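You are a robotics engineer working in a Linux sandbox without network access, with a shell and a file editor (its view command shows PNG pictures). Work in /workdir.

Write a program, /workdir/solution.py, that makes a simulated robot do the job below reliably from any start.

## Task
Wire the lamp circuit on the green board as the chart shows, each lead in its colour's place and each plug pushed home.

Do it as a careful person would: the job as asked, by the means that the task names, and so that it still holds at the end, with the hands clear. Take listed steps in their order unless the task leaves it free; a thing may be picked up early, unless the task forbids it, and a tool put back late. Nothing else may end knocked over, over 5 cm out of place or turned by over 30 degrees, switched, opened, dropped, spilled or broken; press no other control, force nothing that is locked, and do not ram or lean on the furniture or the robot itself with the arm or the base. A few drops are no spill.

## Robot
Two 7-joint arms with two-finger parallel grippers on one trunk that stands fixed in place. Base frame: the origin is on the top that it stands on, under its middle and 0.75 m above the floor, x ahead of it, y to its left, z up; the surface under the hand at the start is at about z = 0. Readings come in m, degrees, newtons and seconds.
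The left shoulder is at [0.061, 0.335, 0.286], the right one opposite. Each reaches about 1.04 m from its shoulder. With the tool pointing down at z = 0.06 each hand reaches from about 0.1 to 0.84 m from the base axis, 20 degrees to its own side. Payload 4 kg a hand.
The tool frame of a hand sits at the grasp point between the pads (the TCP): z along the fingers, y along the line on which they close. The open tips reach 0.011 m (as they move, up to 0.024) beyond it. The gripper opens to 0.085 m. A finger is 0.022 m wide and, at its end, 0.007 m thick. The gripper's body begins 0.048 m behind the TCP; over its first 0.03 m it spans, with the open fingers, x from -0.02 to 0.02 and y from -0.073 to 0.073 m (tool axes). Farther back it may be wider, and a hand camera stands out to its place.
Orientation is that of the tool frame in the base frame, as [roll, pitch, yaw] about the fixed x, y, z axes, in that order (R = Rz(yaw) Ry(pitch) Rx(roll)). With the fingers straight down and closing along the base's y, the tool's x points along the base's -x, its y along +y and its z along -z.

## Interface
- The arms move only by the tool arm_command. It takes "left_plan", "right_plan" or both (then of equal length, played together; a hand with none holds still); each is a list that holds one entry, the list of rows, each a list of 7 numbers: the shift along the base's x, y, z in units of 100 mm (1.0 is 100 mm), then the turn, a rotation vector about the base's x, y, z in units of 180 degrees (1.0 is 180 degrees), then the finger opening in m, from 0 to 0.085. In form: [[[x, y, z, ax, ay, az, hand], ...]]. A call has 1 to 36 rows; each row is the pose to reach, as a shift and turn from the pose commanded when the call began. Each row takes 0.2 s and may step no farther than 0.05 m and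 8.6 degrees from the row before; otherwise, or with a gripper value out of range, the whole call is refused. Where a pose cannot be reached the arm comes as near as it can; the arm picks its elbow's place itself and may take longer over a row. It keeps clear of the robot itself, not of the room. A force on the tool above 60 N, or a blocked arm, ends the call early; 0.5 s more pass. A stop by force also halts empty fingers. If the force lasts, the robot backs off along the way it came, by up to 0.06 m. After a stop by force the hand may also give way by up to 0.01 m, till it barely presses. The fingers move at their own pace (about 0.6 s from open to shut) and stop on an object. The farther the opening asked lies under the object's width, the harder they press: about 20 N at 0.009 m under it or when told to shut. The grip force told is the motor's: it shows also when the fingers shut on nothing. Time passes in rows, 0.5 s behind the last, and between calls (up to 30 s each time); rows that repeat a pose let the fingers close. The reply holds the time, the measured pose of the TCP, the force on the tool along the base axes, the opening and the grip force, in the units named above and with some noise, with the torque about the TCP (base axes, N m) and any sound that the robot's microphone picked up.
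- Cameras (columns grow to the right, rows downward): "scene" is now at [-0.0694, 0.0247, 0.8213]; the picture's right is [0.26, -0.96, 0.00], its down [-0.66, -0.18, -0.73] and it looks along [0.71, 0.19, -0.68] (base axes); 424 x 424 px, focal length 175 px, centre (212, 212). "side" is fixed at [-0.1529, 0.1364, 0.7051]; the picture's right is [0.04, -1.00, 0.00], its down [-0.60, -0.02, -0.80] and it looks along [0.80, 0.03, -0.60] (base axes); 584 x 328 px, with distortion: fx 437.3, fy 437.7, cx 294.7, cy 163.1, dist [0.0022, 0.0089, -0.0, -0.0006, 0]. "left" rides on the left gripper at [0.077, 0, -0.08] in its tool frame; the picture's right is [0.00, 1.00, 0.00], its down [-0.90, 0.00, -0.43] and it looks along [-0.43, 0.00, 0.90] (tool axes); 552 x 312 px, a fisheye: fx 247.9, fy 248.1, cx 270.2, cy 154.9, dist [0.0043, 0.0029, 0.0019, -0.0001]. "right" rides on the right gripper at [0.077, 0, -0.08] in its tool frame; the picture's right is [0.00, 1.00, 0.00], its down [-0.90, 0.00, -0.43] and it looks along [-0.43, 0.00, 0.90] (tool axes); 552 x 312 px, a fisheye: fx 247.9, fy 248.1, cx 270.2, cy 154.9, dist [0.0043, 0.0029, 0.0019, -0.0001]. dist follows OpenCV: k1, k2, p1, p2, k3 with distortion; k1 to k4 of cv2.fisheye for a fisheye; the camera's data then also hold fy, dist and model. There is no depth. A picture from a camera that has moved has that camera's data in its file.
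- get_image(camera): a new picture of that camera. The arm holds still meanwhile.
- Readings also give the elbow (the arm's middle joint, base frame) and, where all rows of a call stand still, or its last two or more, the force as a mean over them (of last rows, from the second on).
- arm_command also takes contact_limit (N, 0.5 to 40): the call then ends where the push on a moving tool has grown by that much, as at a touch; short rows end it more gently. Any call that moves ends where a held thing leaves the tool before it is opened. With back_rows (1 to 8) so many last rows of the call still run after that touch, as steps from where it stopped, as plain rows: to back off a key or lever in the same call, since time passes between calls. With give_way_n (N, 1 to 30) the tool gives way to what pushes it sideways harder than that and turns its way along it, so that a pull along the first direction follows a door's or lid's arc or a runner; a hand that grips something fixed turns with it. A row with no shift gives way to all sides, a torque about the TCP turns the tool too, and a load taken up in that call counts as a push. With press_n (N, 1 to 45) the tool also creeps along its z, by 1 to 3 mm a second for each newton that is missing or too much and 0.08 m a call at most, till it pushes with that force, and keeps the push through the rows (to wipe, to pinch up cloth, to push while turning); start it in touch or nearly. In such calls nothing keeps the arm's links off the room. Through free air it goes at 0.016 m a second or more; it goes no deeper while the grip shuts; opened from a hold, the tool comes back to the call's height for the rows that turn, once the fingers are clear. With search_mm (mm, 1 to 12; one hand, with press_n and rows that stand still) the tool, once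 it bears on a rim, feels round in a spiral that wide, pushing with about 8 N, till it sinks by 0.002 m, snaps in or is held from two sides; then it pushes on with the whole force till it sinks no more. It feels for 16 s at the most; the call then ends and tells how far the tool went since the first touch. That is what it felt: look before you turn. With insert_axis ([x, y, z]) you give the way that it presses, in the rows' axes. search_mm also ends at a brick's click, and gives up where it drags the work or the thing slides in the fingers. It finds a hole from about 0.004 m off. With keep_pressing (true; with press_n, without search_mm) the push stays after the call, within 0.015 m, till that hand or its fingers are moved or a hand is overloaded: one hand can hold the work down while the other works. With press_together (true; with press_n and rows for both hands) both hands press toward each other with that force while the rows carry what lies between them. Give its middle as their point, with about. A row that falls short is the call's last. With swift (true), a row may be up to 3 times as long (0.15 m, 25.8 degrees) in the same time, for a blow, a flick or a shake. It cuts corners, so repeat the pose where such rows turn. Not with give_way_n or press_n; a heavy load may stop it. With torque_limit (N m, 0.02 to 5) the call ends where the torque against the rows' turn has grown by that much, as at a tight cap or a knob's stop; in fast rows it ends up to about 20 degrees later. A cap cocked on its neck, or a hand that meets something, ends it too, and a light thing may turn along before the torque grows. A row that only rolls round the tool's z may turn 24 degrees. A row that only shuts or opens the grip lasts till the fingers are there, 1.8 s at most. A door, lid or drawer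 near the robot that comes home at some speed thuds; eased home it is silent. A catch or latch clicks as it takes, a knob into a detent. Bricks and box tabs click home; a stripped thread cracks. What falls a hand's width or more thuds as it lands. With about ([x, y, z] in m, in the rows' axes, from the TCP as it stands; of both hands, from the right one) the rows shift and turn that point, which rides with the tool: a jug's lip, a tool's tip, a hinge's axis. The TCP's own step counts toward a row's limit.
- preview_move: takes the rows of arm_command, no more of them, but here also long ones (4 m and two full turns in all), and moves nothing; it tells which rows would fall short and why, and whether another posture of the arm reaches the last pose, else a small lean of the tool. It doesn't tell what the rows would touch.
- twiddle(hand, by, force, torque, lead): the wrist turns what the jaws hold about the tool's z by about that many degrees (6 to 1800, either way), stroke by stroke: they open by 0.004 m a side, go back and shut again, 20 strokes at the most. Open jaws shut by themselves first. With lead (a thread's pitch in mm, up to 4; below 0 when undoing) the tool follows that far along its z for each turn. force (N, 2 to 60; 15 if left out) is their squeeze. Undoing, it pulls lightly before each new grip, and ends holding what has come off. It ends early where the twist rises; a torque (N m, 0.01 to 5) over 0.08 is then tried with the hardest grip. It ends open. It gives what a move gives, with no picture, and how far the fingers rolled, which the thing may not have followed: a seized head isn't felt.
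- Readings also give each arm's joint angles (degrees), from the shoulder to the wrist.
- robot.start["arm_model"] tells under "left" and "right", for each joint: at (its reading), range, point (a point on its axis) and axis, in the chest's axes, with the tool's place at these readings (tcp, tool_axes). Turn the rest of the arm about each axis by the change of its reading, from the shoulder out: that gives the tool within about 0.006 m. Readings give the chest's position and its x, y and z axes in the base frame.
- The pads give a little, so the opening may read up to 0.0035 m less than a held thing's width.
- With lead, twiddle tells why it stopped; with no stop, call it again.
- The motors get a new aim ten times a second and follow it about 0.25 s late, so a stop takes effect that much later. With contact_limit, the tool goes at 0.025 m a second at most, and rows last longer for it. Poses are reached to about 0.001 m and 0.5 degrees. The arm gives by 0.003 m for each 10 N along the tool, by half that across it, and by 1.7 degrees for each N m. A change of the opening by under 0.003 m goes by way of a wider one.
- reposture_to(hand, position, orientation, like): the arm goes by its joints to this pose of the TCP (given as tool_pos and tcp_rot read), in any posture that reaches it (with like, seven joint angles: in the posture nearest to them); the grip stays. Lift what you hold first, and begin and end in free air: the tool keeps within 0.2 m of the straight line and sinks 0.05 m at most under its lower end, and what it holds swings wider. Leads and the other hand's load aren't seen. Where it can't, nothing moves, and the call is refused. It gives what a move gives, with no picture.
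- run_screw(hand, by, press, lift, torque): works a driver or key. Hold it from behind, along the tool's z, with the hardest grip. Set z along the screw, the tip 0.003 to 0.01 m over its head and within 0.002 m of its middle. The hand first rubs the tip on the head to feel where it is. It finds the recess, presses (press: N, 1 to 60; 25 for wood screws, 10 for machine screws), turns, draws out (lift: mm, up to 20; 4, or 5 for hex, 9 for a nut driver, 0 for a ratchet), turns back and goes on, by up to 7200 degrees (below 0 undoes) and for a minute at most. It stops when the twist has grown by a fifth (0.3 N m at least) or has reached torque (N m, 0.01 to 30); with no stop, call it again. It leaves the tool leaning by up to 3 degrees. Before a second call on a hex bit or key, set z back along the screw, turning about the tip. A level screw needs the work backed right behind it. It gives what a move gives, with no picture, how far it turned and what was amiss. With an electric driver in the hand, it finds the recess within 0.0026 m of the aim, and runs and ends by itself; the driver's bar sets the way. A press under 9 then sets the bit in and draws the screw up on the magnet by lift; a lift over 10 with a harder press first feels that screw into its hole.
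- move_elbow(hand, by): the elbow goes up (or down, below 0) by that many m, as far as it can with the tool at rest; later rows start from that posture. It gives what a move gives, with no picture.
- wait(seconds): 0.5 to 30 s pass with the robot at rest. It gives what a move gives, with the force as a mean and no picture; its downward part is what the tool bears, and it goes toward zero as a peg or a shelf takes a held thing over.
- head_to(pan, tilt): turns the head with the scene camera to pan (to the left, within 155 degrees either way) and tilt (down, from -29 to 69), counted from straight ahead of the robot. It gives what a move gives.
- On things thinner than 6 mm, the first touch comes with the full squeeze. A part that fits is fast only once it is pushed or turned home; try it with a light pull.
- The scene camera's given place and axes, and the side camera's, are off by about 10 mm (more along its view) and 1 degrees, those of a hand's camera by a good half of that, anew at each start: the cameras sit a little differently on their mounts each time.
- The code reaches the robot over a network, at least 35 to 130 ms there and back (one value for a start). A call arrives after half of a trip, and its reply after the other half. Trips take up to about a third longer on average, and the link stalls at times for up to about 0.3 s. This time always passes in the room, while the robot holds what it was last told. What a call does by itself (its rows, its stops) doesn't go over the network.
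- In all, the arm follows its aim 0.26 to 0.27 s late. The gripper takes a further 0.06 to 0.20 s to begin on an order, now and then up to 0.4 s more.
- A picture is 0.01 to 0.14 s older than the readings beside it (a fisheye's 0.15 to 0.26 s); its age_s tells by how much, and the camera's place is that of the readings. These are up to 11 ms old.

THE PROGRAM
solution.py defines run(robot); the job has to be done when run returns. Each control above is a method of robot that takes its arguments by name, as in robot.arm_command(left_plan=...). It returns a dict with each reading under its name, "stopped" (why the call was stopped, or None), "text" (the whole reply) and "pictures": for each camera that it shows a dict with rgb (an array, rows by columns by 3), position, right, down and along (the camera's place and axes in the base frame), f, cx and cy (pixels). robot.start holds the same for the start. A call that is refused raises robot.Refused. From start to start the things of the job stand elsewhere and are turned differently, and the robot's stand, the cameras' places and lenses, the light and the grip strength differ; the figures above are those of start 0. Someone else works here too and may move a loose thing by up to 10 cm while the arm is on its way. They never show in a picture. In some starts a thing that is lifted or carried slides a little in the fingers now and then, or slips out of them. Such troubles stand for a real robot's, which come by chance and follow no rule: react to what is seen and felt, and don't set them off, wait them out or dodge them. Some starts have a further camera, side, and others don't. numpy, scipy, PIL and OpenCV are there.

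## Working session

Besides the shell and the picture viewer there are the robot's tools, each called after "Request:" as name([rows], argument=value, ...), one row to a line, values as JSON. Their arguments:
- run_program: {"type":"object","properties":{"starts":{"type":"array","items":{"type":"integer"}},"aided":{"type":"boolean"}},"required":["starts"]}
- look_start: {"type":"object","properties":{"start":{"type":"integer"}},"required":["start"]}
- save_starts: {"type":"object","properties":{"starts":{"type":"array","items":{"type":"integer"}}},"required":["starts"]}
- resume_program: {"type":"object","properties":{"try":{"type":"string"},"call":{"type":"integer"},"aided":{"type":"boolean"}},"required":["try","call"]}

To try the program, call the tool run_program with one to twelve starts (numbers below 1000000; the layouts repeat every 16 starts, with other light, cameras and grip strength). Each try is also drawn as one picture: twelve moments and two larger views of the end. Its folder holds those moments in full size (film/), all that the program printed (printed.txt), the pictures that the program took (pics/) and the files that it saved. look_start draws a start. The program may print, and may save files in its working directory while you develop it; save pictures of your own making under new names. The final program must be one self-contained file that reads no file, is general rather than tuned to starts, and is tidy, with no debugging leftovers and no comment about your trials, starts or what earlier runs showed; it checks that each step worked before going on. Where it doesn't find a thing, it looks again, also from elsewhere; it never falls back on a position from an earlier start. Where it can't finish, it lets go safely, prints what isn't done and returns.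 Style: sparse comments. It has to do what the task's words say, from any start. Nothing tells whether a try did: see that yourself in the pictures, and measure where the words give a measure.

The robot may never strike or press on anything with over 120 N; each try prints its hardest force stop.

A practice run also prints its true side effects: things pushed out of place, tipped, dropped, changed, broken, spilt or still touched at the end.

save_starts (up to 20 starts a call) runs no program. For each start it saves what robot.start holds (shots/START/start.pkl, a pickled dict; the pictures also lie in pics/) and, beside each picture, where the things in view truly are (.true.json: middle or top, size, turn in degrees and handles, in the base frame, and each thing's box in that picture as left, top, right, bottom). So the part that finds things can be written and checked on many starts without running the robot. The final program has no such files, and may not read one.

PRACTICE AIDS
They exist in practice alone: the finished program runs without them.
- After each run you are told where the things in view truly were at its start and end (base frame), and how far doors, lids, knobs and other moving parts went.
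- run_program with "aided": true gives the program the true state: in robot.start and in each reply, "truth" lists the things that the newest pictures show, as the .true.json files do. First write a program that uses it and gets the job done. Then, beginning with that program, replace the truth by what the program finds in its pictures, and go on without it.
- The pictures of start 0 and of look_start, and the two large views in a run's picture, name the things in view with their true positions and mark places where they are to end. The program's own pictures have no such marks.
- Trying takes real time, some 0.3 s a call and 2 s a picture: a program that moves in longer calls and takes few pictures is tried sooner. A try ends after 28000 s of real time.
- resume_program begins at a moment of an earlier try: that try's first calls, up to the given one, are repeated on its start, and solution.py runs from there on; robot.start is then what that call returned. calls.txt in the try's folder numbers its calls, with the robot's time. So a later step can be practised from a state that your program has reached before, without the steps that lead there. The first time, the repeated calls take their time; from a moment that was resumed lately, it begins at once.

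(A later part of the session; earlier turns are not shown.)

View /workdir/v.png

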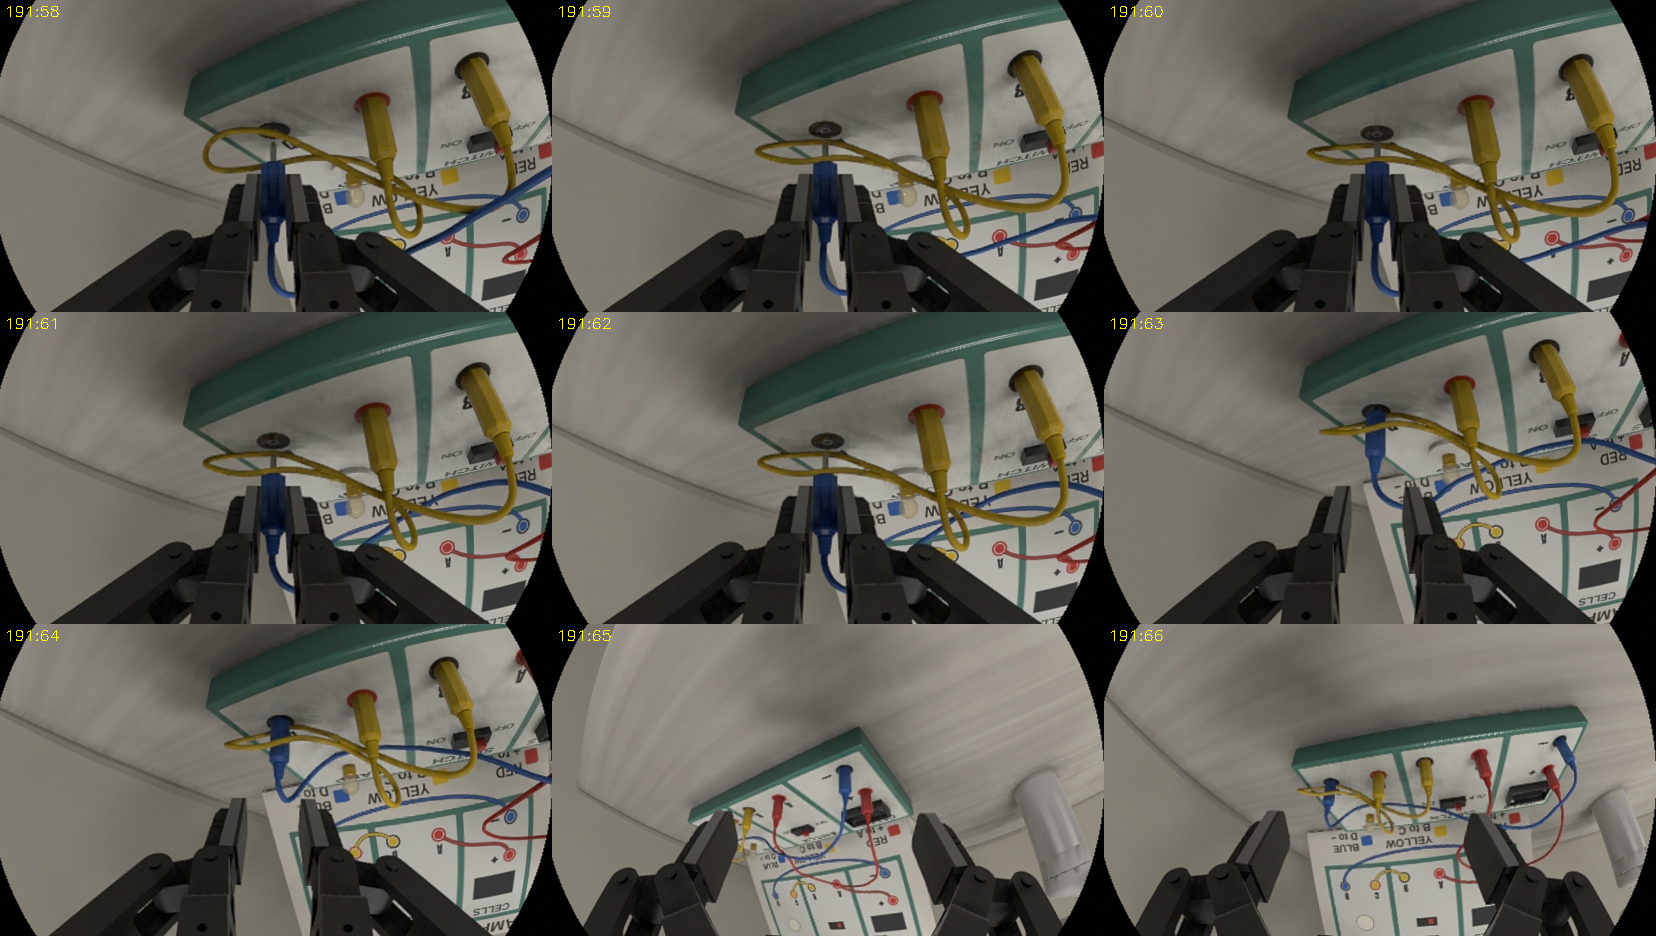

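Request:
run_program(starts=[240,241,242,244,245,246,247,248], aided=true)

```text
start 240: the program ran to its end; ended at 782 s after 392 calls; force stops 0; side effects: none; picture: runs/043_start240/film.png
truly, at the start (base frame, m): red lead middle [0.683, 0.278, 0.003]; red plug middle [0.545, 0.118, 0.006], turned -76.0 degrees; red plug middle [0.822, 0.439, 0.006], turned -79.0 degrees; yellow lead middle [0.533, 0.177, 0.003]; yellow plug middle [0.396, 0.015, 0.006], turned -100.0 degrees; yellow plug middle [0.67, 0.339, 0.006], turned -106.0 degrees; blue lead middle [0.541, 0.29, 0.003]; blue plug middle [0.402, 0.13, 0.006], turned -126.0 degrees; blue plug middle [0.68, 0.45, 0.006], turned -64.0 degrees; slide switch middle [0.412, 0.403, 0.044], slid to 0.0 (shut 0.0, open 0.014); wiring chart middle [0.237, 0.558, 0.133], turned 43.0 degrees; circuit board middle [0.44, 0.39, 0.033], turned 42.0 degrees
truly, at the end (base frame, m): red lead middle [0.44, 0.41, 0.075]; red plug middle [0.455, 0.323, 0.045], turned -139.0 degrees; red plug middle [0.468, 0.371, 0.039], turned 121.0 degrees; yellow lead middle [0.385, 0.281, 0.069]; yellow plug middle [0.5, 0.363, 0.046], turned 142.0 degrees; yellow plug middle [0.337, 0.227, 0.007], turned 28.0 degrees; blue lead middle [0.483, 0.362, 0.082]; blue plug middle [0.384, 0.252, 0.045], turned -95.0 degrees; blue plug middle [0.574, 0.445, 0.045], turned 106.0 degrees; slide switch middle [0.412, 0.403, 0.044], slid to 0.0 (shut 0.0, open 0.014); circuit board middle [0.44, 0.391, 0.033], turned 43.0 degrees
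truly, parts that move: slide switch slides from 0 (shut) to 14 (open) mm: 0 at the start, 0 to 0 on the way, 0 at the end
Trying again: the yellow plug slipped out.
Trying again: the red plug slipped out.
Trying again: the red plug is not where it seemed to be.
Trying again: the hand fell short of its pose.
Trying again: the fingers shut to 0 mm, not on the plug alone.
Trying again: the fingers shut to 0 mm, not on the plug alone.
Trying again: the fingers shut to 0 mm, not on the plug alone.
Trying again: the fingers shut to 0 mm, not on the plug alone.
Trying again: the red plug is not where it seemed to be.
Trying again: no plug went home in socket C.
Trying again: the yellow plug cannot be gripped where it lies.
Trying again: the yellow plug cannot be gripped where it lies.
Trying again: the yellow plug cannot be gripped where it lies.
Trying again: the yellow plug cannot be gripped where it lies.
Trying again: the yellow plug cannot be gripped where it lies.
Trying again: the yellow plug cannot be gripped where it lies.
Not done: no plug is home in +, C.

start 241: the program ran to its end; ended at 562 s after 267 calls; force stops 0; side effects: none; picture: runs/043_start241/film.png
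truly, at the start (base frame, m): red lead middle [0.638, 0.263, 0.003]; red plug middle [0.484, 0.118, 0.006], turned -82.0 degrees; red plug middle [0.793, 0.408, 0.006], turned -86.0 degrees; yellow lead middle [0.68, 0.37, 0.003]; yellow plug middle [0.529, 0.222, 0.006], turned -105.0 degrees; yellow plug middle [0.832, 0.518, 0.006], turned -111.0 degrees; blue lead middle [0.573, 0.376, 0.003]; blue plug middle [0.423, 0.226, 0.006], turned -130.0 degrees; blue plug middle [0.723, 0.526, 0.006], turned -68.0 degrees; wiring chart middle [0.267, 0.562, 0.133], turned 44.0 degrees; circuit board middle [0.478, 0.443, 0.033], turned 46.0 degrees
truly, at the end (base frame, m): red lead middle [0.419, 0.421, 0.101]; red plug middle [0.393, 0.338, 0.045], turned -95.0 degrees; red plug middle [0.497, 0.377, 0.045], turned 84.0 degrees; yellow lead middle [0.528, 0.494, 0.068]; yellow plug middle [0.539, 0.42, 0.045], turned 129.0 degrees; yellow plug middle [0.568, 0.465, 0.045], turned 85.0 degrees; blue lead middle [0.49, 0.435, 0.108]; blue plug middle [0.431, 0.301, 0.045], turned -50.0 degrees; blue plug middle [0.608, 0.506, 0.045], turned 105.0 degrees; slide switch middle [0.45, 0.454, 0.044], slid to 0.0 (shut 0.0, open 0.014); circuit board middle [0.478, 0.443, 0.033], turned 46.0 degrees
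truly, parts that move: slide switch slides from 0 (shut) to 14 (open) mm: 0 at the start, 0 to 0 on the way, 0 at the end
Trying again: the yellow plug slipped out.
Trying again: the yellow plug slipped out.
All six plugs are home.

start 242: the program ran to its end; ended at 1061 s after 557 calls; force stops 1, the hardest at 96 N; side effects: none; picture: runs/043_start242/film.png
truly, at the start (base frame, m): red lead middle [0.601, 0.23, 0.003]; red plug middle [0.417, 0.124, 0.006], turned -158.0 degrees; red plug middle [0.785, 0.336, 0.006], turned 179.0 degrees; yellow lead middle [0.629, 0.259, 0.004]; yellow plug middle [0.483, 0.111, 0.006], turned 156.0 degrees; yellow plug middle [0.772, 0.412, 0.006], turned -58.0 degrees; blue lead middle [0.595, 0.325, 0.003]; blue plug middle [0.432, 0.191, 0.006], turned -136.0 degrees; blue plug middle [0.759, 0.46, 0.006], turned -74.0 degrees; wiring chart middle [0.295, 0.61, 0.133], turned 42.0 degrees; slide switch middle [0.515, 0.484, 0.044], slid to 0.0 (shut 0.0, open 0.014); circuit board middle [0.542, 0.471, 0.033], turned 41.0 degrees
truly, at the end (base frame, m): red lead middle [0.471, 0.443, 0.114]; red plug middle [0.448, 0.373, 0.045], turned -48.0 degrees; red plug middle [0.555, 0.402, 0.045], turned 83.0 degrees; yellow lead middle [0.66, 0.499, 0.065]; yellow plug middle [0.6, 0.442, 0.045], turned -89.0 degrees; yellow plug middle [0.633, 0.484, 0.046], turned -79.0 degrees; blue lead middle [0.594, 0.448, 0.082]; blue plug middle [0.482, 0.334, 0.045], turned -97.0 degrees; blue plug middle [0.677, 0.521, 0.045], turned -55.0 degrees; slide switch middle [0.515, 0.484, 0.044], slid to 0.0 (shut 0.0, open 0.014); circuit board middle [0.542, 0.471, 0.033], turned 41.0 degrees
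truly, parts that move: slide switch slides from 0 (shut) to 14 (open) mm: 0 at the start, 0 to 0 on the way, 0 at the end
Trying again: the blue plug slipped out.
Trying again: the blue plug lay awkwardly.
Trying again: the blue plug lay awkwardly.
Trying again: the blue plug slipped out.
Trying again: no plug went home in socket D.
Trying again: no plug went home in socket D.
Trying again: no plug went home in socket C.
Trying again: two views of the yellow plug do not agree.
Trying again: the yellow plug is not where it seemed to be.
Trying again: two views of the yellow plug do not agree.
Trying again: the yellow plug is not where it seemed to be.
Trying again: the yellow plug is not where it seemed to be.
Trying again: two views of the yellow plug do not agree.
Trying again: the yellow plug is not where it seemed to be.
Not done: no plug is home in C.

start 244: the program ran to its end; ended at 718 s after 333 calls; force stops 0; side effects: none; picture: runs/043_start244/film.png
truly, at the start (base frame, m): red lead middle [0.573, 0.163, 0.003]; red plug middle [0.415, 0.022, 0.006], turned -83.0 degrees; red plug middle [0.731, 0.305, 0.006], turned -87.0 degrees; yellow lead middle [0.53, 0.261, 0.004]; yellow plug middle [0.35, 0.148, 0.006], turned 152.0 degrees; yellow plug middle [0.711, 0.37, 0.006], turned 126.0 degrees; blue lead middle [0.531, 0.258, 0.003]; blue plug middle [0.386, 0.104, 0.006], turned -150.0 degrees; blue plug middle [0.677, 0.412, 0.006], turned -66.0 degrees; wiring chart middle [0.329, 0.585, 0.133], turned 41.0 degrees; slide switch middle [0.459, 0.406, 0.044], slid to 0.0 (shut 0.0, open 0.014); circuit board middle [0.488, 0.396, 0.033], turned 48.0 degrees
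truly, at the end (base frame, m): red lead middle [0.469, 0.225, 0.094]; red plug middle [0.403, 0.28, 0.045], turned -97.0 degrees; red plug middle [0.506, 0.319, 0.046], turned 85.0 degrees; yellow lead middle [0.552, 0.459, 0.05]; yellow plug middle [0.547, 0.363, 0.045], turned -95.0 degrees; yellow plug middle [0.601, 0.394, 0.039], turned 170.0 degrees; blue lead middle [0.517, 0.366, 0.074]; blue plug middle [0.44, 0.244, 0.045], turned -97.0 degrees; blue plug middle [0.616, 0.45, 0.045], turned 84.0 degrees; slide switch middle [0.458, 0.397, 0.044], slid to 0.0 (shut 0.0, open 0.014); circuit board middle [0.487, 0.386, 0.033], turned 47.0 degrees
truly, parts that move: slide switch slides from 0 (shut) to 14 (open) mm: 0 at the start, 0 to 0 on the way, 0 at the end
Trying again: the yellow plug slipped out.
Trying again: stopped in row 4 (left hand): the arm was blocked (forearm on something outside); the commanded pose is now the measured one.
Trying again: stopped in row 7 (left hand): the arm was blocked (forearm on something outside); the commanded pose is now the measured one.
Trying again: the red plug slipped out.
Trying again: the red plug lay awkwardly.
Trying again: stopped in row 4 (left hand): the arm was blocked (forearm on something outside); the commanded pose is now the measured one.
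Trying again: stopped in row 4 (left hand): the arm was blocked; the commanded pose is now the measured one.
Trying again: stopped in row 4 (left hand): the arm was blocked (forearm on something outside); the commanded pose is now the measured one.
Trying again: stopped in row 5 (left hand): the arm was blocked (forearm on something outside); the commanded pose is now the measured one.
Trying again: stopped in row 5 (left hand): the arm was blocked (forearm on something outside); the commanded pose is now the measured one.
Not done: no plug is home in C.

start 245: the program ran to its end; ended at 573 s after 279 calls; force stops 0; side effects: none; picture: runs/043_start245/film.png
truly, at the start (base frame, m): red lead middle [0.634, 0.231, 0.003]; red plug middle [0.475, 0.092, 0.006], turned -80.0 degrees; red plug middle [0.791, 0.372, 0.006], turned -79.0 degrees; yellow lead middle [0.563, 0.174, 0.004]; yellow plug middle [0.394, 0.047, 0.006], turned 158.0 degrees; yellow plug middle [0.741, 0.288, 0.006], turned -151.0 degrees; blue lead middle [0.533, 0.278, 0.003]; blue plug middle [0.376, 0.135, 0.006], turned -133.0 degrees; blue plug middle [0.69, 0.42, 0.006], turned -71.0 degrees; wiring chart middle [0.314, 0.586, 0.133], turned 50.0 degrees; slide switch middle [0.406, 0.39, 0.044], slid to 0.0 (shut 0.0, open 0.014); circuit board middle [0.435, 0.381, 0.033], turned 48.0 degrees
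truly, at the end (base frame, m): red lead middle [0.378, 0.357, 0.1]; red plug middle [0.354, 0.272, 0.045], turned -93.0 degrees; red plug middle [0.456, 0.315, 0.045], turned 85.0 degrees; yellow lead middle [0.533, 0.423, 0.145]; yellow plug middle [0.496, 0.359, 0.045], turned -140.0 degrees; yellow plug middle [0.524, 0.405, 0.045], turned 159.0 degrees; blue lead middle [0.49, 0.349, 0.129]; blue plug middle [0.392, 0.237, 0.045], turned -140.0 degrees; blue plug middle [0.562, 0.448, 0.045], turned 65.0 degrees; slide switch middle [0.406, 0.39, 0.044], slid to 0.0 (shut 0.0, open 0.014); circuit board middle [0.435, 0.381, 0.033], turned 48.0 degrees
truly, parts that move: slide switch slides from 0 (shut) to 14 (open) mm: 0 at the start, 0 to 0 on the way, 0 at the end
Trying again: the yellow plug slipped out.
Trying again: the blue plug slipped out.
Trying again: the blue lead is held back.
All six plugs are home.

start 246: the program ran to its end; ended at 602 s after 306 calls; force stops 0; side effects: none; picture: runs/043_start246/film.png
truly, at the start (base frame, m): red lead middle [0.663, 0.292, 0.003]; red plug middle [0.501, 0.155, 0.006], turned -85.0 degrees; red plug middle [0.826, 0.428, 0.006], turned -89.0 degrees; yellow lead middle [0.542, 0.215, 0.003]; yellow plug middle [0.389, 0.069, 0.006], turned -106.0 degrees; yellow plug middle [0.695, 0.362, 0.006], turned -112.0 degrees; blue lead middle [0.581, 0.294, 0.003]; blue plug middle [0.42, 0.156, 0.006], turned -134.0 degrees; blue plug middle [0.741, 0.433, 0.006], turned -72.0 degrees; slide switch middle [0.424, 0.39, 0.044], slid to 0.0 (shut 0.0, open 0.014); circuit board middle [0.451, 0.377, 0.033], turned 41.0 degrees; wiring chart middle [0.29, 0.612, 0.133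], turned 56.0 degrees
truly, at the end (base frame, m): red lead middle [0.408, 0.359, 0.069]; red plug middle [0.357, 0.279, 0.046], turned 173.0 degrees; red plug middle [0.464, 0.309, 0.045], turned 84.0 degrees; yellow lead middle [0.504, 0.435, 0.086]; yellow plug middle [0.509, 0.348, 0.045], turned -95.0 degrees; yellow plug middle [0.543, 0.391, 0.045], turned 165.0 degrees; blue lead middle [0.456, 0.392, 0.068]; blue plug middle [0.375, 0.234, 0.038], turned -151.0 degrees; blue plug middle [0.586, 0.428, 0.045], turned 101.0 degrees; slide switch middle [0.424, 0.39, 0.044], slid to 0.0 (shut 0.0, open 0.014); circuit board middle [0.451, 0.377, 0.033], turned 41.0 degrees
truly, parts that move: slide switch slides from 0 (shut) to 14 (open) mm: 0 at the start, 0 to 0 on the way, 0 at the end
Trying again: the blue plug slipped out.
Trying again: the blue plug slipped out.
Trying again: the fingers shut to 6 mm, not on the plug alone.
Trying again: the blue plug has moved.
Trying again: the fingers shut to 0 mm, not on the plug alone.
Trying again: the blue plug has moved.
Trying again: the blue plug has moved.
Trying again: the blue plug has moved.
Not done: no plug is home in -.

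start 247: the program ran to its end; ended at 1099 s after 548 calls; force stops 0; side effects: none; picture: runs/043_start247/film.png
truly, at the start (base frame, m): red lead middle [0.704, 0.313, 0.003]; red plug middle [0.556, 0.162, 0.006], turned -79.0 degrees; red plug middle [0.852, 0.464, 0.006], turned -83.0 degrees; yellow lead middle [0.643, 0.32, 0.003]; yellow plug middle [0.494, 0.17, 0.006], turned -104.0 degrees; yellow plug middle [0.793, 0.471, 0.006], turned -110.0 degrees; blue lead middle [0.563, 0.292, 0.003]; blue plug middle [0.408, 0.147, 0.006], turned -132.0 degrees; blue plug middle [0.718, 0.436, 0.006], turned -70.0 degrees; wiring chart middle [0.253, 0.556, 0.133], turned 48.0 degrees; circuit board middle [0.537, 0.448, 0.033], turned 43.0 degrees
truly, at the end (base frame, m): red lead middle [0.409, 0.306, 0.045]; red plug middle [0.47, 0.326, 0.045], turned -158.0 degrees; red plug middle [0.458, 0.307, 0.039], turned -178.0 degrees; yellow lead middle [0.487, 0.391, 0.054]; yellow plug middle [0.522, 0.356, 0.045], turned -82.0 degrees; yellow plug middle [0.563, 0.392, 0.045], turned 103.0 degrees; blue lead middle [0.509, 0.335, 0.059]; blue plug middle [0.385, 0.273, 0.045], turned -140.0 degrees; blue plug middle [0.612, 0.42, 0.045], turned 91.0 degrees; slide switch middle [0.446, 0.414, 0.044], slid to 0.0 (shut 0.0, open 0.014); circuit board middle [0.47, 0.396, 0.033], turned 30.0 degrees
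truly, parts that move: slide switch slides from 0 (shut) to 14 (open) mm: 0 at the start, 0 to 0 on the way, 0 at the end
Trying again: the red plug slipped out.
Trying again: the hand fell short of its pose.
Trying again: the hand fell short of its pose.
Trying again: the red plug slipped out.
Trying again: the red plug lay awkwardly.
Trying again: the fingers shut to 2 mm, not on the plug alone.
Trying again: the fingers shut to 0 mm, not on the plug alone.
Trying again: the fingers shut to 0 mm, not on the plug alone.
Trying again: no plug went home in socket C.
Trying again: stopped in row 4 (left hand): the arm was blocked (upper arm on something outside); the commanded pose is now the measured one.
Trying again: the fingers shut to 3 mm, not on the plug alone.
Trying again: the yellow plug slipped out.
Trying again: two views of the yellow plug do not agree.
Not done: no plug is home in +, A.

start 248: the program ran to its end; ended at 729 s after 334 calls; force stops 1, the hardest at 407 N; side effects: none; picture: runs/043_start248/film.png
truly, at the start (base frame, m): red lead middle [0.728, 0.287, 0.003]; red plug middle [0.581, 0.134, 0.006], turned -79.0 degrees; red plug middle [0.875, 0.44, 0.006], turned -83.0 degrees; yellow lead middle [0.58, 0.321, 0.004]; yellow plug middle [0.388, 0.231, 0.006], turned -117.0 degrees; yellow plug middle [0.765, 0.421, 0.006], turned 130.0 degrees; blue lead middle [0.648, 0.413, 0.003]; blue plug middle [0.537, 0.236, 0.006], turned -70.0 degrees; blue plug middle [0.758, 0.591, 0.006], turned -62.0 degrees; wiring chart middle [0.293, 0.557, 0.133], turned 43.0 degrees; slide switch middle [0.505, 0.473, 0.044], slid to 0.0 (shut 0.0, open 0.014); circuit board middle [0.534, 0.465, 0.033], turned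 51.0 degrees
truly, at the end (base frame, m): red lead middle [0.413, 0.425, 0.076]; red plug middle [0.418, 0.37, 0.045], turned -55.0 degrees; red plug middle [0.509, 0.434, 0.045], turned 93.0 degrees; yellow lead middle [0.482, 0.464, 0.076]; yellow plug middle [0.539, 0.486, 0.046], turned 43.0 degrees; yellow plug middle [0.557, 0.537, 0.046], turned 88.0 degrees; blue lead middle [0.477, 0.495, 0.09]; blue plug middle [0.463, 0.345, 0.046], turned 7.0 degrees; blue plug middle [0.585, 0.586, 0.046], turned 122.0 degrees; slide switch middle [0.444, 0.497, 0.044], slid to 0.0 (shut 0.0, open 0.014); circuit board middle [0.474, 0.494, 0.033], turned 60.0 degrees; wiring chart middle [0.263, 0.569, 0.133], turned 51.0 degrees
truly, parts that move: slide switch slides from 0 (shut) to 14 (open) mm: 0 at the start, 0 to 0 on the way, 0 at the end
Trying again: stopped in row 10 (right hand): the force on the tool passed its limit at 407 N (the readings are from after the stop); the commanded pose is now the measured one.
Trying again: the red plug slipped out.
Trying again: the red plug slipped out.
Trying again: the red plug has moved.
Trying again: the red plug lay awkwardly.
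All six plugs are home.
```

```bash
cd /workdir && ls && wc -l src/*.py && cat mk.sh && cat nn.sh && ls runs | tail -20
```

```text
aims.py
base.py
bias.py
bundle.py
cam.py
cm.py
cv.py
e1.py
e2.py
e3.py
ed.py
exp1.py
exp2.py
fg.py
final.py
hold.py
holes.py
l2.py
links.py
m_left.png
m_right.png
m_scene.png
mk.sh
mk12.py
mkres.py
mont.py
nn.sh
ov.py
ov2.py
pics
pics.py
pinfit.py
pinwire.py
piv.py
post.py
runs
shots
show.py
solution.py
solution_clean_040.py
solution_dev_022.py
src
src_v1
src_v2
src_v3
src_v4
src_v5
start0
sum.py
sv.py
t1.py
t2.py
t3.py
t4.py
tb.py
tr.py
tz.py
v.png
v2.png
wd.py
zoom.py
   74 src/a_head.py
  223 src/b_vision.py
  154 src/c_plug.py
  181 src/d_hand.py
   42 src/dev.py
  752 src/e_job.py
   49 src/exp1.py
   25 src/exp10.py
    3 src/exp11.py
   14 src/exp12.py
   22 src/exp2.py
   22 src/exp3.py
   36 src/exp4.py
   18 src/exp5.py
   13 src/exp6.py
   20 src/exp7.py
   17 src/exp8.py
   44 src/exp9.py
   39 src/expr.py
 1748 total
cd /workdir; cat src/a_head.py src/b_vision.py src/c_plug.py src/d_hand.py src/e_job.py src/dev.py $1 > solution.py; python3 -c "import solution"
# notes without the routine lines
grep -v -e '^  seen' -e '^board' -e '^aim' -e '^hold' -e '^again' -e '^chart' -e '^survey' $1/notes.txt | awk '/^   #/{ if ($0 ~ /pic/) {p=$NF; next}; if ($0 !~ /stopped|reach|heard/) next} {print "["p"]", $0}' | cut -c1-${2:-200}
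040_start245
040_start246
040_start247
040_start248
040_start249
040_start250
040_start251
041_start243
041_start249
042_start191
042_start243
042_start249
043_start240
043_start241
043_start242
043_start244
043_start245
043_start246
043_start247
043_start248
```

```bash
cd /workdir && cat src/d_hand.py
```

```text
# ---------------------------------------------------------------- the arm

FLIP = np.diag([1.0, -1.0, -1.0])
UPPER_ARM, FOREARM, WRIST_TO_TCP = 0.4208, 0.3143, 0.3095
FINGER_CORNER = np.array([-0.011, 0.0, 0.0244])


class Trouble(Exception):
    """A step did not work."""


def attitude(turn, tilt, roll=0.0):
    """Tool axes with the camera towards azimuth turn, and the fingers tilted that way from straight down."""
    return Rot.from_euler("ZYX", [turn, -tilt, roll], degrees=True).as_matrix() @ FLIP


def angles_of(axes):
    return Rot.from_matrix(axes @ FLIP).as_euler("ZYX", degrees=True) * [1, -1, 1]


def working_turn(turn):
    """The same azimuth within the range that the left wrist turns through."""
    return wrap(turn + 20.0) - 20.0


def gripper_points(opening):
    """Points on the outside of the fingers, the linkage and the housings, in the tool frame."""
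    half = opening / 2
    sections = [(0.011, half + 0.0075, 0.0244), (0.011, half + 0.0135, 0.016), (0.011, half + 0.0135, 0.004),
                (0.013, half + 0.0135, -0.008), (0.014, half + 0.0145, -0.02), (0.014, half + 0.026, -0.032),
                (0.02, half + 0.039, -0.048), (0.02, 0.068, -0.072), (0.038, 0.038, -0.105), (0.047, 0.047, -0.16)]
    points = [(i * x, j * y, z) for x, y, z in sections for i in (-1, 0, 1) for j in (-1, 1)]
    points += [(i * 0.011, j * half, z) for i in (-1, 0, 1) for j in (-1, 1) for z in (0.0244, 0.012)]
    points += [(x, y, z) for x in (-0.056, 0.065, 0.099) for y in (-0.02, 0, 0.02) for z in (-0.084, -0.123)]
    return np.array(points)


class Hand:
    def __init__(self, robot, side):
        self.robot, self.side, self.reply = robot, side, robot.start
        self.opening = float(np.clip(self.read("grip_width"), 0, 0.085))
        self.shoulder = np.array(robot.start["chest position"]) + robot.start["arm_model"][side]["point"][1]
        self.turn = 180.0
        self.offset = np.zeros(3)
        self.mount, self.seats = np.zeros(6), []
        self.aim = self.read("tool_pos")
        self.heard = ""
        self.ridge = None

    def read(self, name):
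        return np.array(self.reply[f"{self.side}_{name}"], float)

    @property
    def tool(self):
        axes = Rot.from_euler("xyz", self.read("tcp_rot"), degrees=True).as_matrix()
        return Frame(self.read("tool_pos") + self.offset, axes)

    @property
    def angles(self):
        turn, tilt, roll = angles_of(self.tool.R)
        return np.array([self.turn + wrap(turn - self.turn), tilt, roll])

    @property
    def force(self):
        return self.read("mean force" if f"{self.side}_mean force" in self.reply else "wrist_force")

    @property
    def camera_at(self):
        """The camera's given place in the tool frame, from the first looks, which are taken from all round."""
        return np.mean(self.seats[:4], axis=0)

    def highest_elbow(self, wrist):
        span = wrist - self.shoulder
        length = np.linalg.norm(span)
        along = min(UPPER_ARM, (length ** 2 + UPPER_ARM ** 2 - FOREARM ** 2) / (2 * length))
        upward = unit(UP - span * span[2] / length ** 2)
        return self.shoulder + along * unit(span) + np.sqrt(UPPER_ARM ** 2 - along ** 2) * upward

    def reaches(self, place, angles):
        """Whether the arm takes this pose with its elbow up and its wrist clear of its limits."""
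        fingers = attitude(*angles)[:, 2]
        wrist = place - WRIST_TO_TCP * fingers
        if not 0.3 < np.linalg.norm(wrist - self.shoulder) < 0.72:
            return False
        bend = np.degrees(np.arccos(unit(wrist - self.highest_elbow(wrist)) @ fingers))
        return bend < 111 and abs(angles[0] - azimuth(wrist - self.shoulder)) < 160

    def mind_elbow(self):
        """Raise the elbow where the upper arm would otherwise sink onto the chart's ridge."""
        now, best = (np.linalg.norm(np.linspace(self.shoulder, elbow, 22)[:, None] - self.ridge, axis=2).min()
                     for elbow in (self.read("elbow"), self.highest_elbow(self.tool.out([0, 0, -WRIST_TO_TCP]))))
        note("elbow", now, best)
        if now < min(0.12, best - 0.006):
            self.took(self.robot.move_elbow(hand=self.side, by=0.07))

    def look(self):
        view = View(self.robot.get_image(camera=self.side)["pictures"][self.side], self.mount)
        as_read = Frame(self.read("tool_pos"), self.tool.R)
        self.seats.append(as_read.into(view.given.o))
        # The camera's given place tells the hand's place more truly than the TCP reading does.
        self.offset = view.given.o - as_read.out(self.camera_at)
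        return view

    def took(self, reply):
        self.reply = reply
        self.heard += str(reply.get("heard", ""))
        self.turn += wrap(angles_of(self.tool.R)[0] - self.turn)

    def play(self, poses, **options):
        """Run poses as rows; tells whether they ran to their end."""
        axes = self.tool.R
        for i in range(0, len(poses), 24):
            part = poses[i:i + 24]
            rows = [[*map(float, (pose.o - self.offset - self.aim) * 10),
                     *map(float, Rot.from_matrix(pose.R @ axes.T).as_rotvec() / np.pi), self.opening] for pose in part]
            self.took(self.robot.arm_command(**{f"{self.side}_plan": [rows]}, **options))
            self.aim, axes = part[-1].o - self.offset, part[-1].R
            off = self.read("tool_pos") - self.aim
            if self.reply["stopped"] or any("out of reach" in key for key in self.reply) or np.linalg.norm(off) > 0.02:
                self.aim = self.read("tool_pos")
                return False
        if np.linalg.norm(self.force) < 2:
            self.aim = self.aim + 0.3 * off
        return True

    def go(self, *stops, opening=None, pace=1.0, **options):
        """Move through stops, each a place and (turn, tilt); tells whether the last one was reached."""
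        if opening is not None:
            self.opening = float(opening)
        stops = [(self.aim + self.offset, self.angles), *stops]
        path = np.array([np.r_[place, angles, 0.0][:6] for place, angles in stops])
        steps = np.diff(path, axis=0)
        effort = np.maximum(np.linalg.norm(steps[:, :3], axis=1) / 0.04, np.linalg.norm(steps[:, 3:], axis=1) / 6.5)
        marks = np.r_[0, np.cumsum(effort / pace + 1e-9)]
        count = int(np.ceil(marks[-1])) + 2
        speed = np.minimum(np.minimum(np.arange(1, count + 1), np.arange(count, 0, -1)), 3.0)
        times = np.r_[np.cumsum(speed) / speed.sum(), 1, 1] * marks[-1]
        track = np.column_stack([np.interp(times, marks, column) for column in path.T])
        poses = [Frame(row[:3], attitude(*row[3:])) for row in track]
        self.play(poses, **options)
        askew = np.degrees(Rot.from_matrix(self.tool.R @ poses[-1].R.T).magnitude())
        there = np.linalg.norm(self.tool.o - poses[-1].o) < 0.005 and askew < 2.5
        if there and self.ridge is not None:
            self.mind_elbow()
        return there

    def must_go(self, *stops, **options):
        if not self.go(*stops, **options):
            raise Trouble(self.reply["stopped"] or "the hand fell short of its pose")

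    def slide_to(self, place, step=0.01, **options):
        start, axes = self.aim + self.offset, self.tool.R
        count = max(2, int(np.ceil(np.linalg.norm(place - start) / step)))
        parts = np.r_[np.arange(1, count + 1) / count, 1, 1]
        return self.play([Frame(start + part * (place - start), axes) for part in parts], **options)

    def grip(self, opening):
        self.opening = float(opening)
        self.play([Frame(self.aim + self.offset, self.tool.R)] * 4)
        return float(self.read("grip_width"))

    def shut_on(self, width):
        """Meet a thing of about this width softly, then squeeze; gives the width between the fingers."""
        self.grip(width - 0.0013)
        return self.grip(0.0)

    def straighten(self):
        """In free air with the fingers down: bring the elbow back up and the wrist back to its usual side."""
        joints = self.read("joint angles")
        if abs(joints[2]) < 35 and abs(joints[4]) < 45 and joints[5] > 0:
            return
        swing = azimuth(self.tool.o - self.shoulder)
        like = [-swing, 35.0, 0.0, 70.0, 0.0, 75.0, float(np.clip(swing - self.angles[0], -170, 170))]
        try:
            self.took(self.robot.reposture_to(hand=self.side, position=self.read("tool_pos").tolist(),
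                                              orientation=self.read("tcp_rot").tolist(), like=like))
        except self.robot.Refused:
            return
        self.aim = self.read("tool_pos")
```

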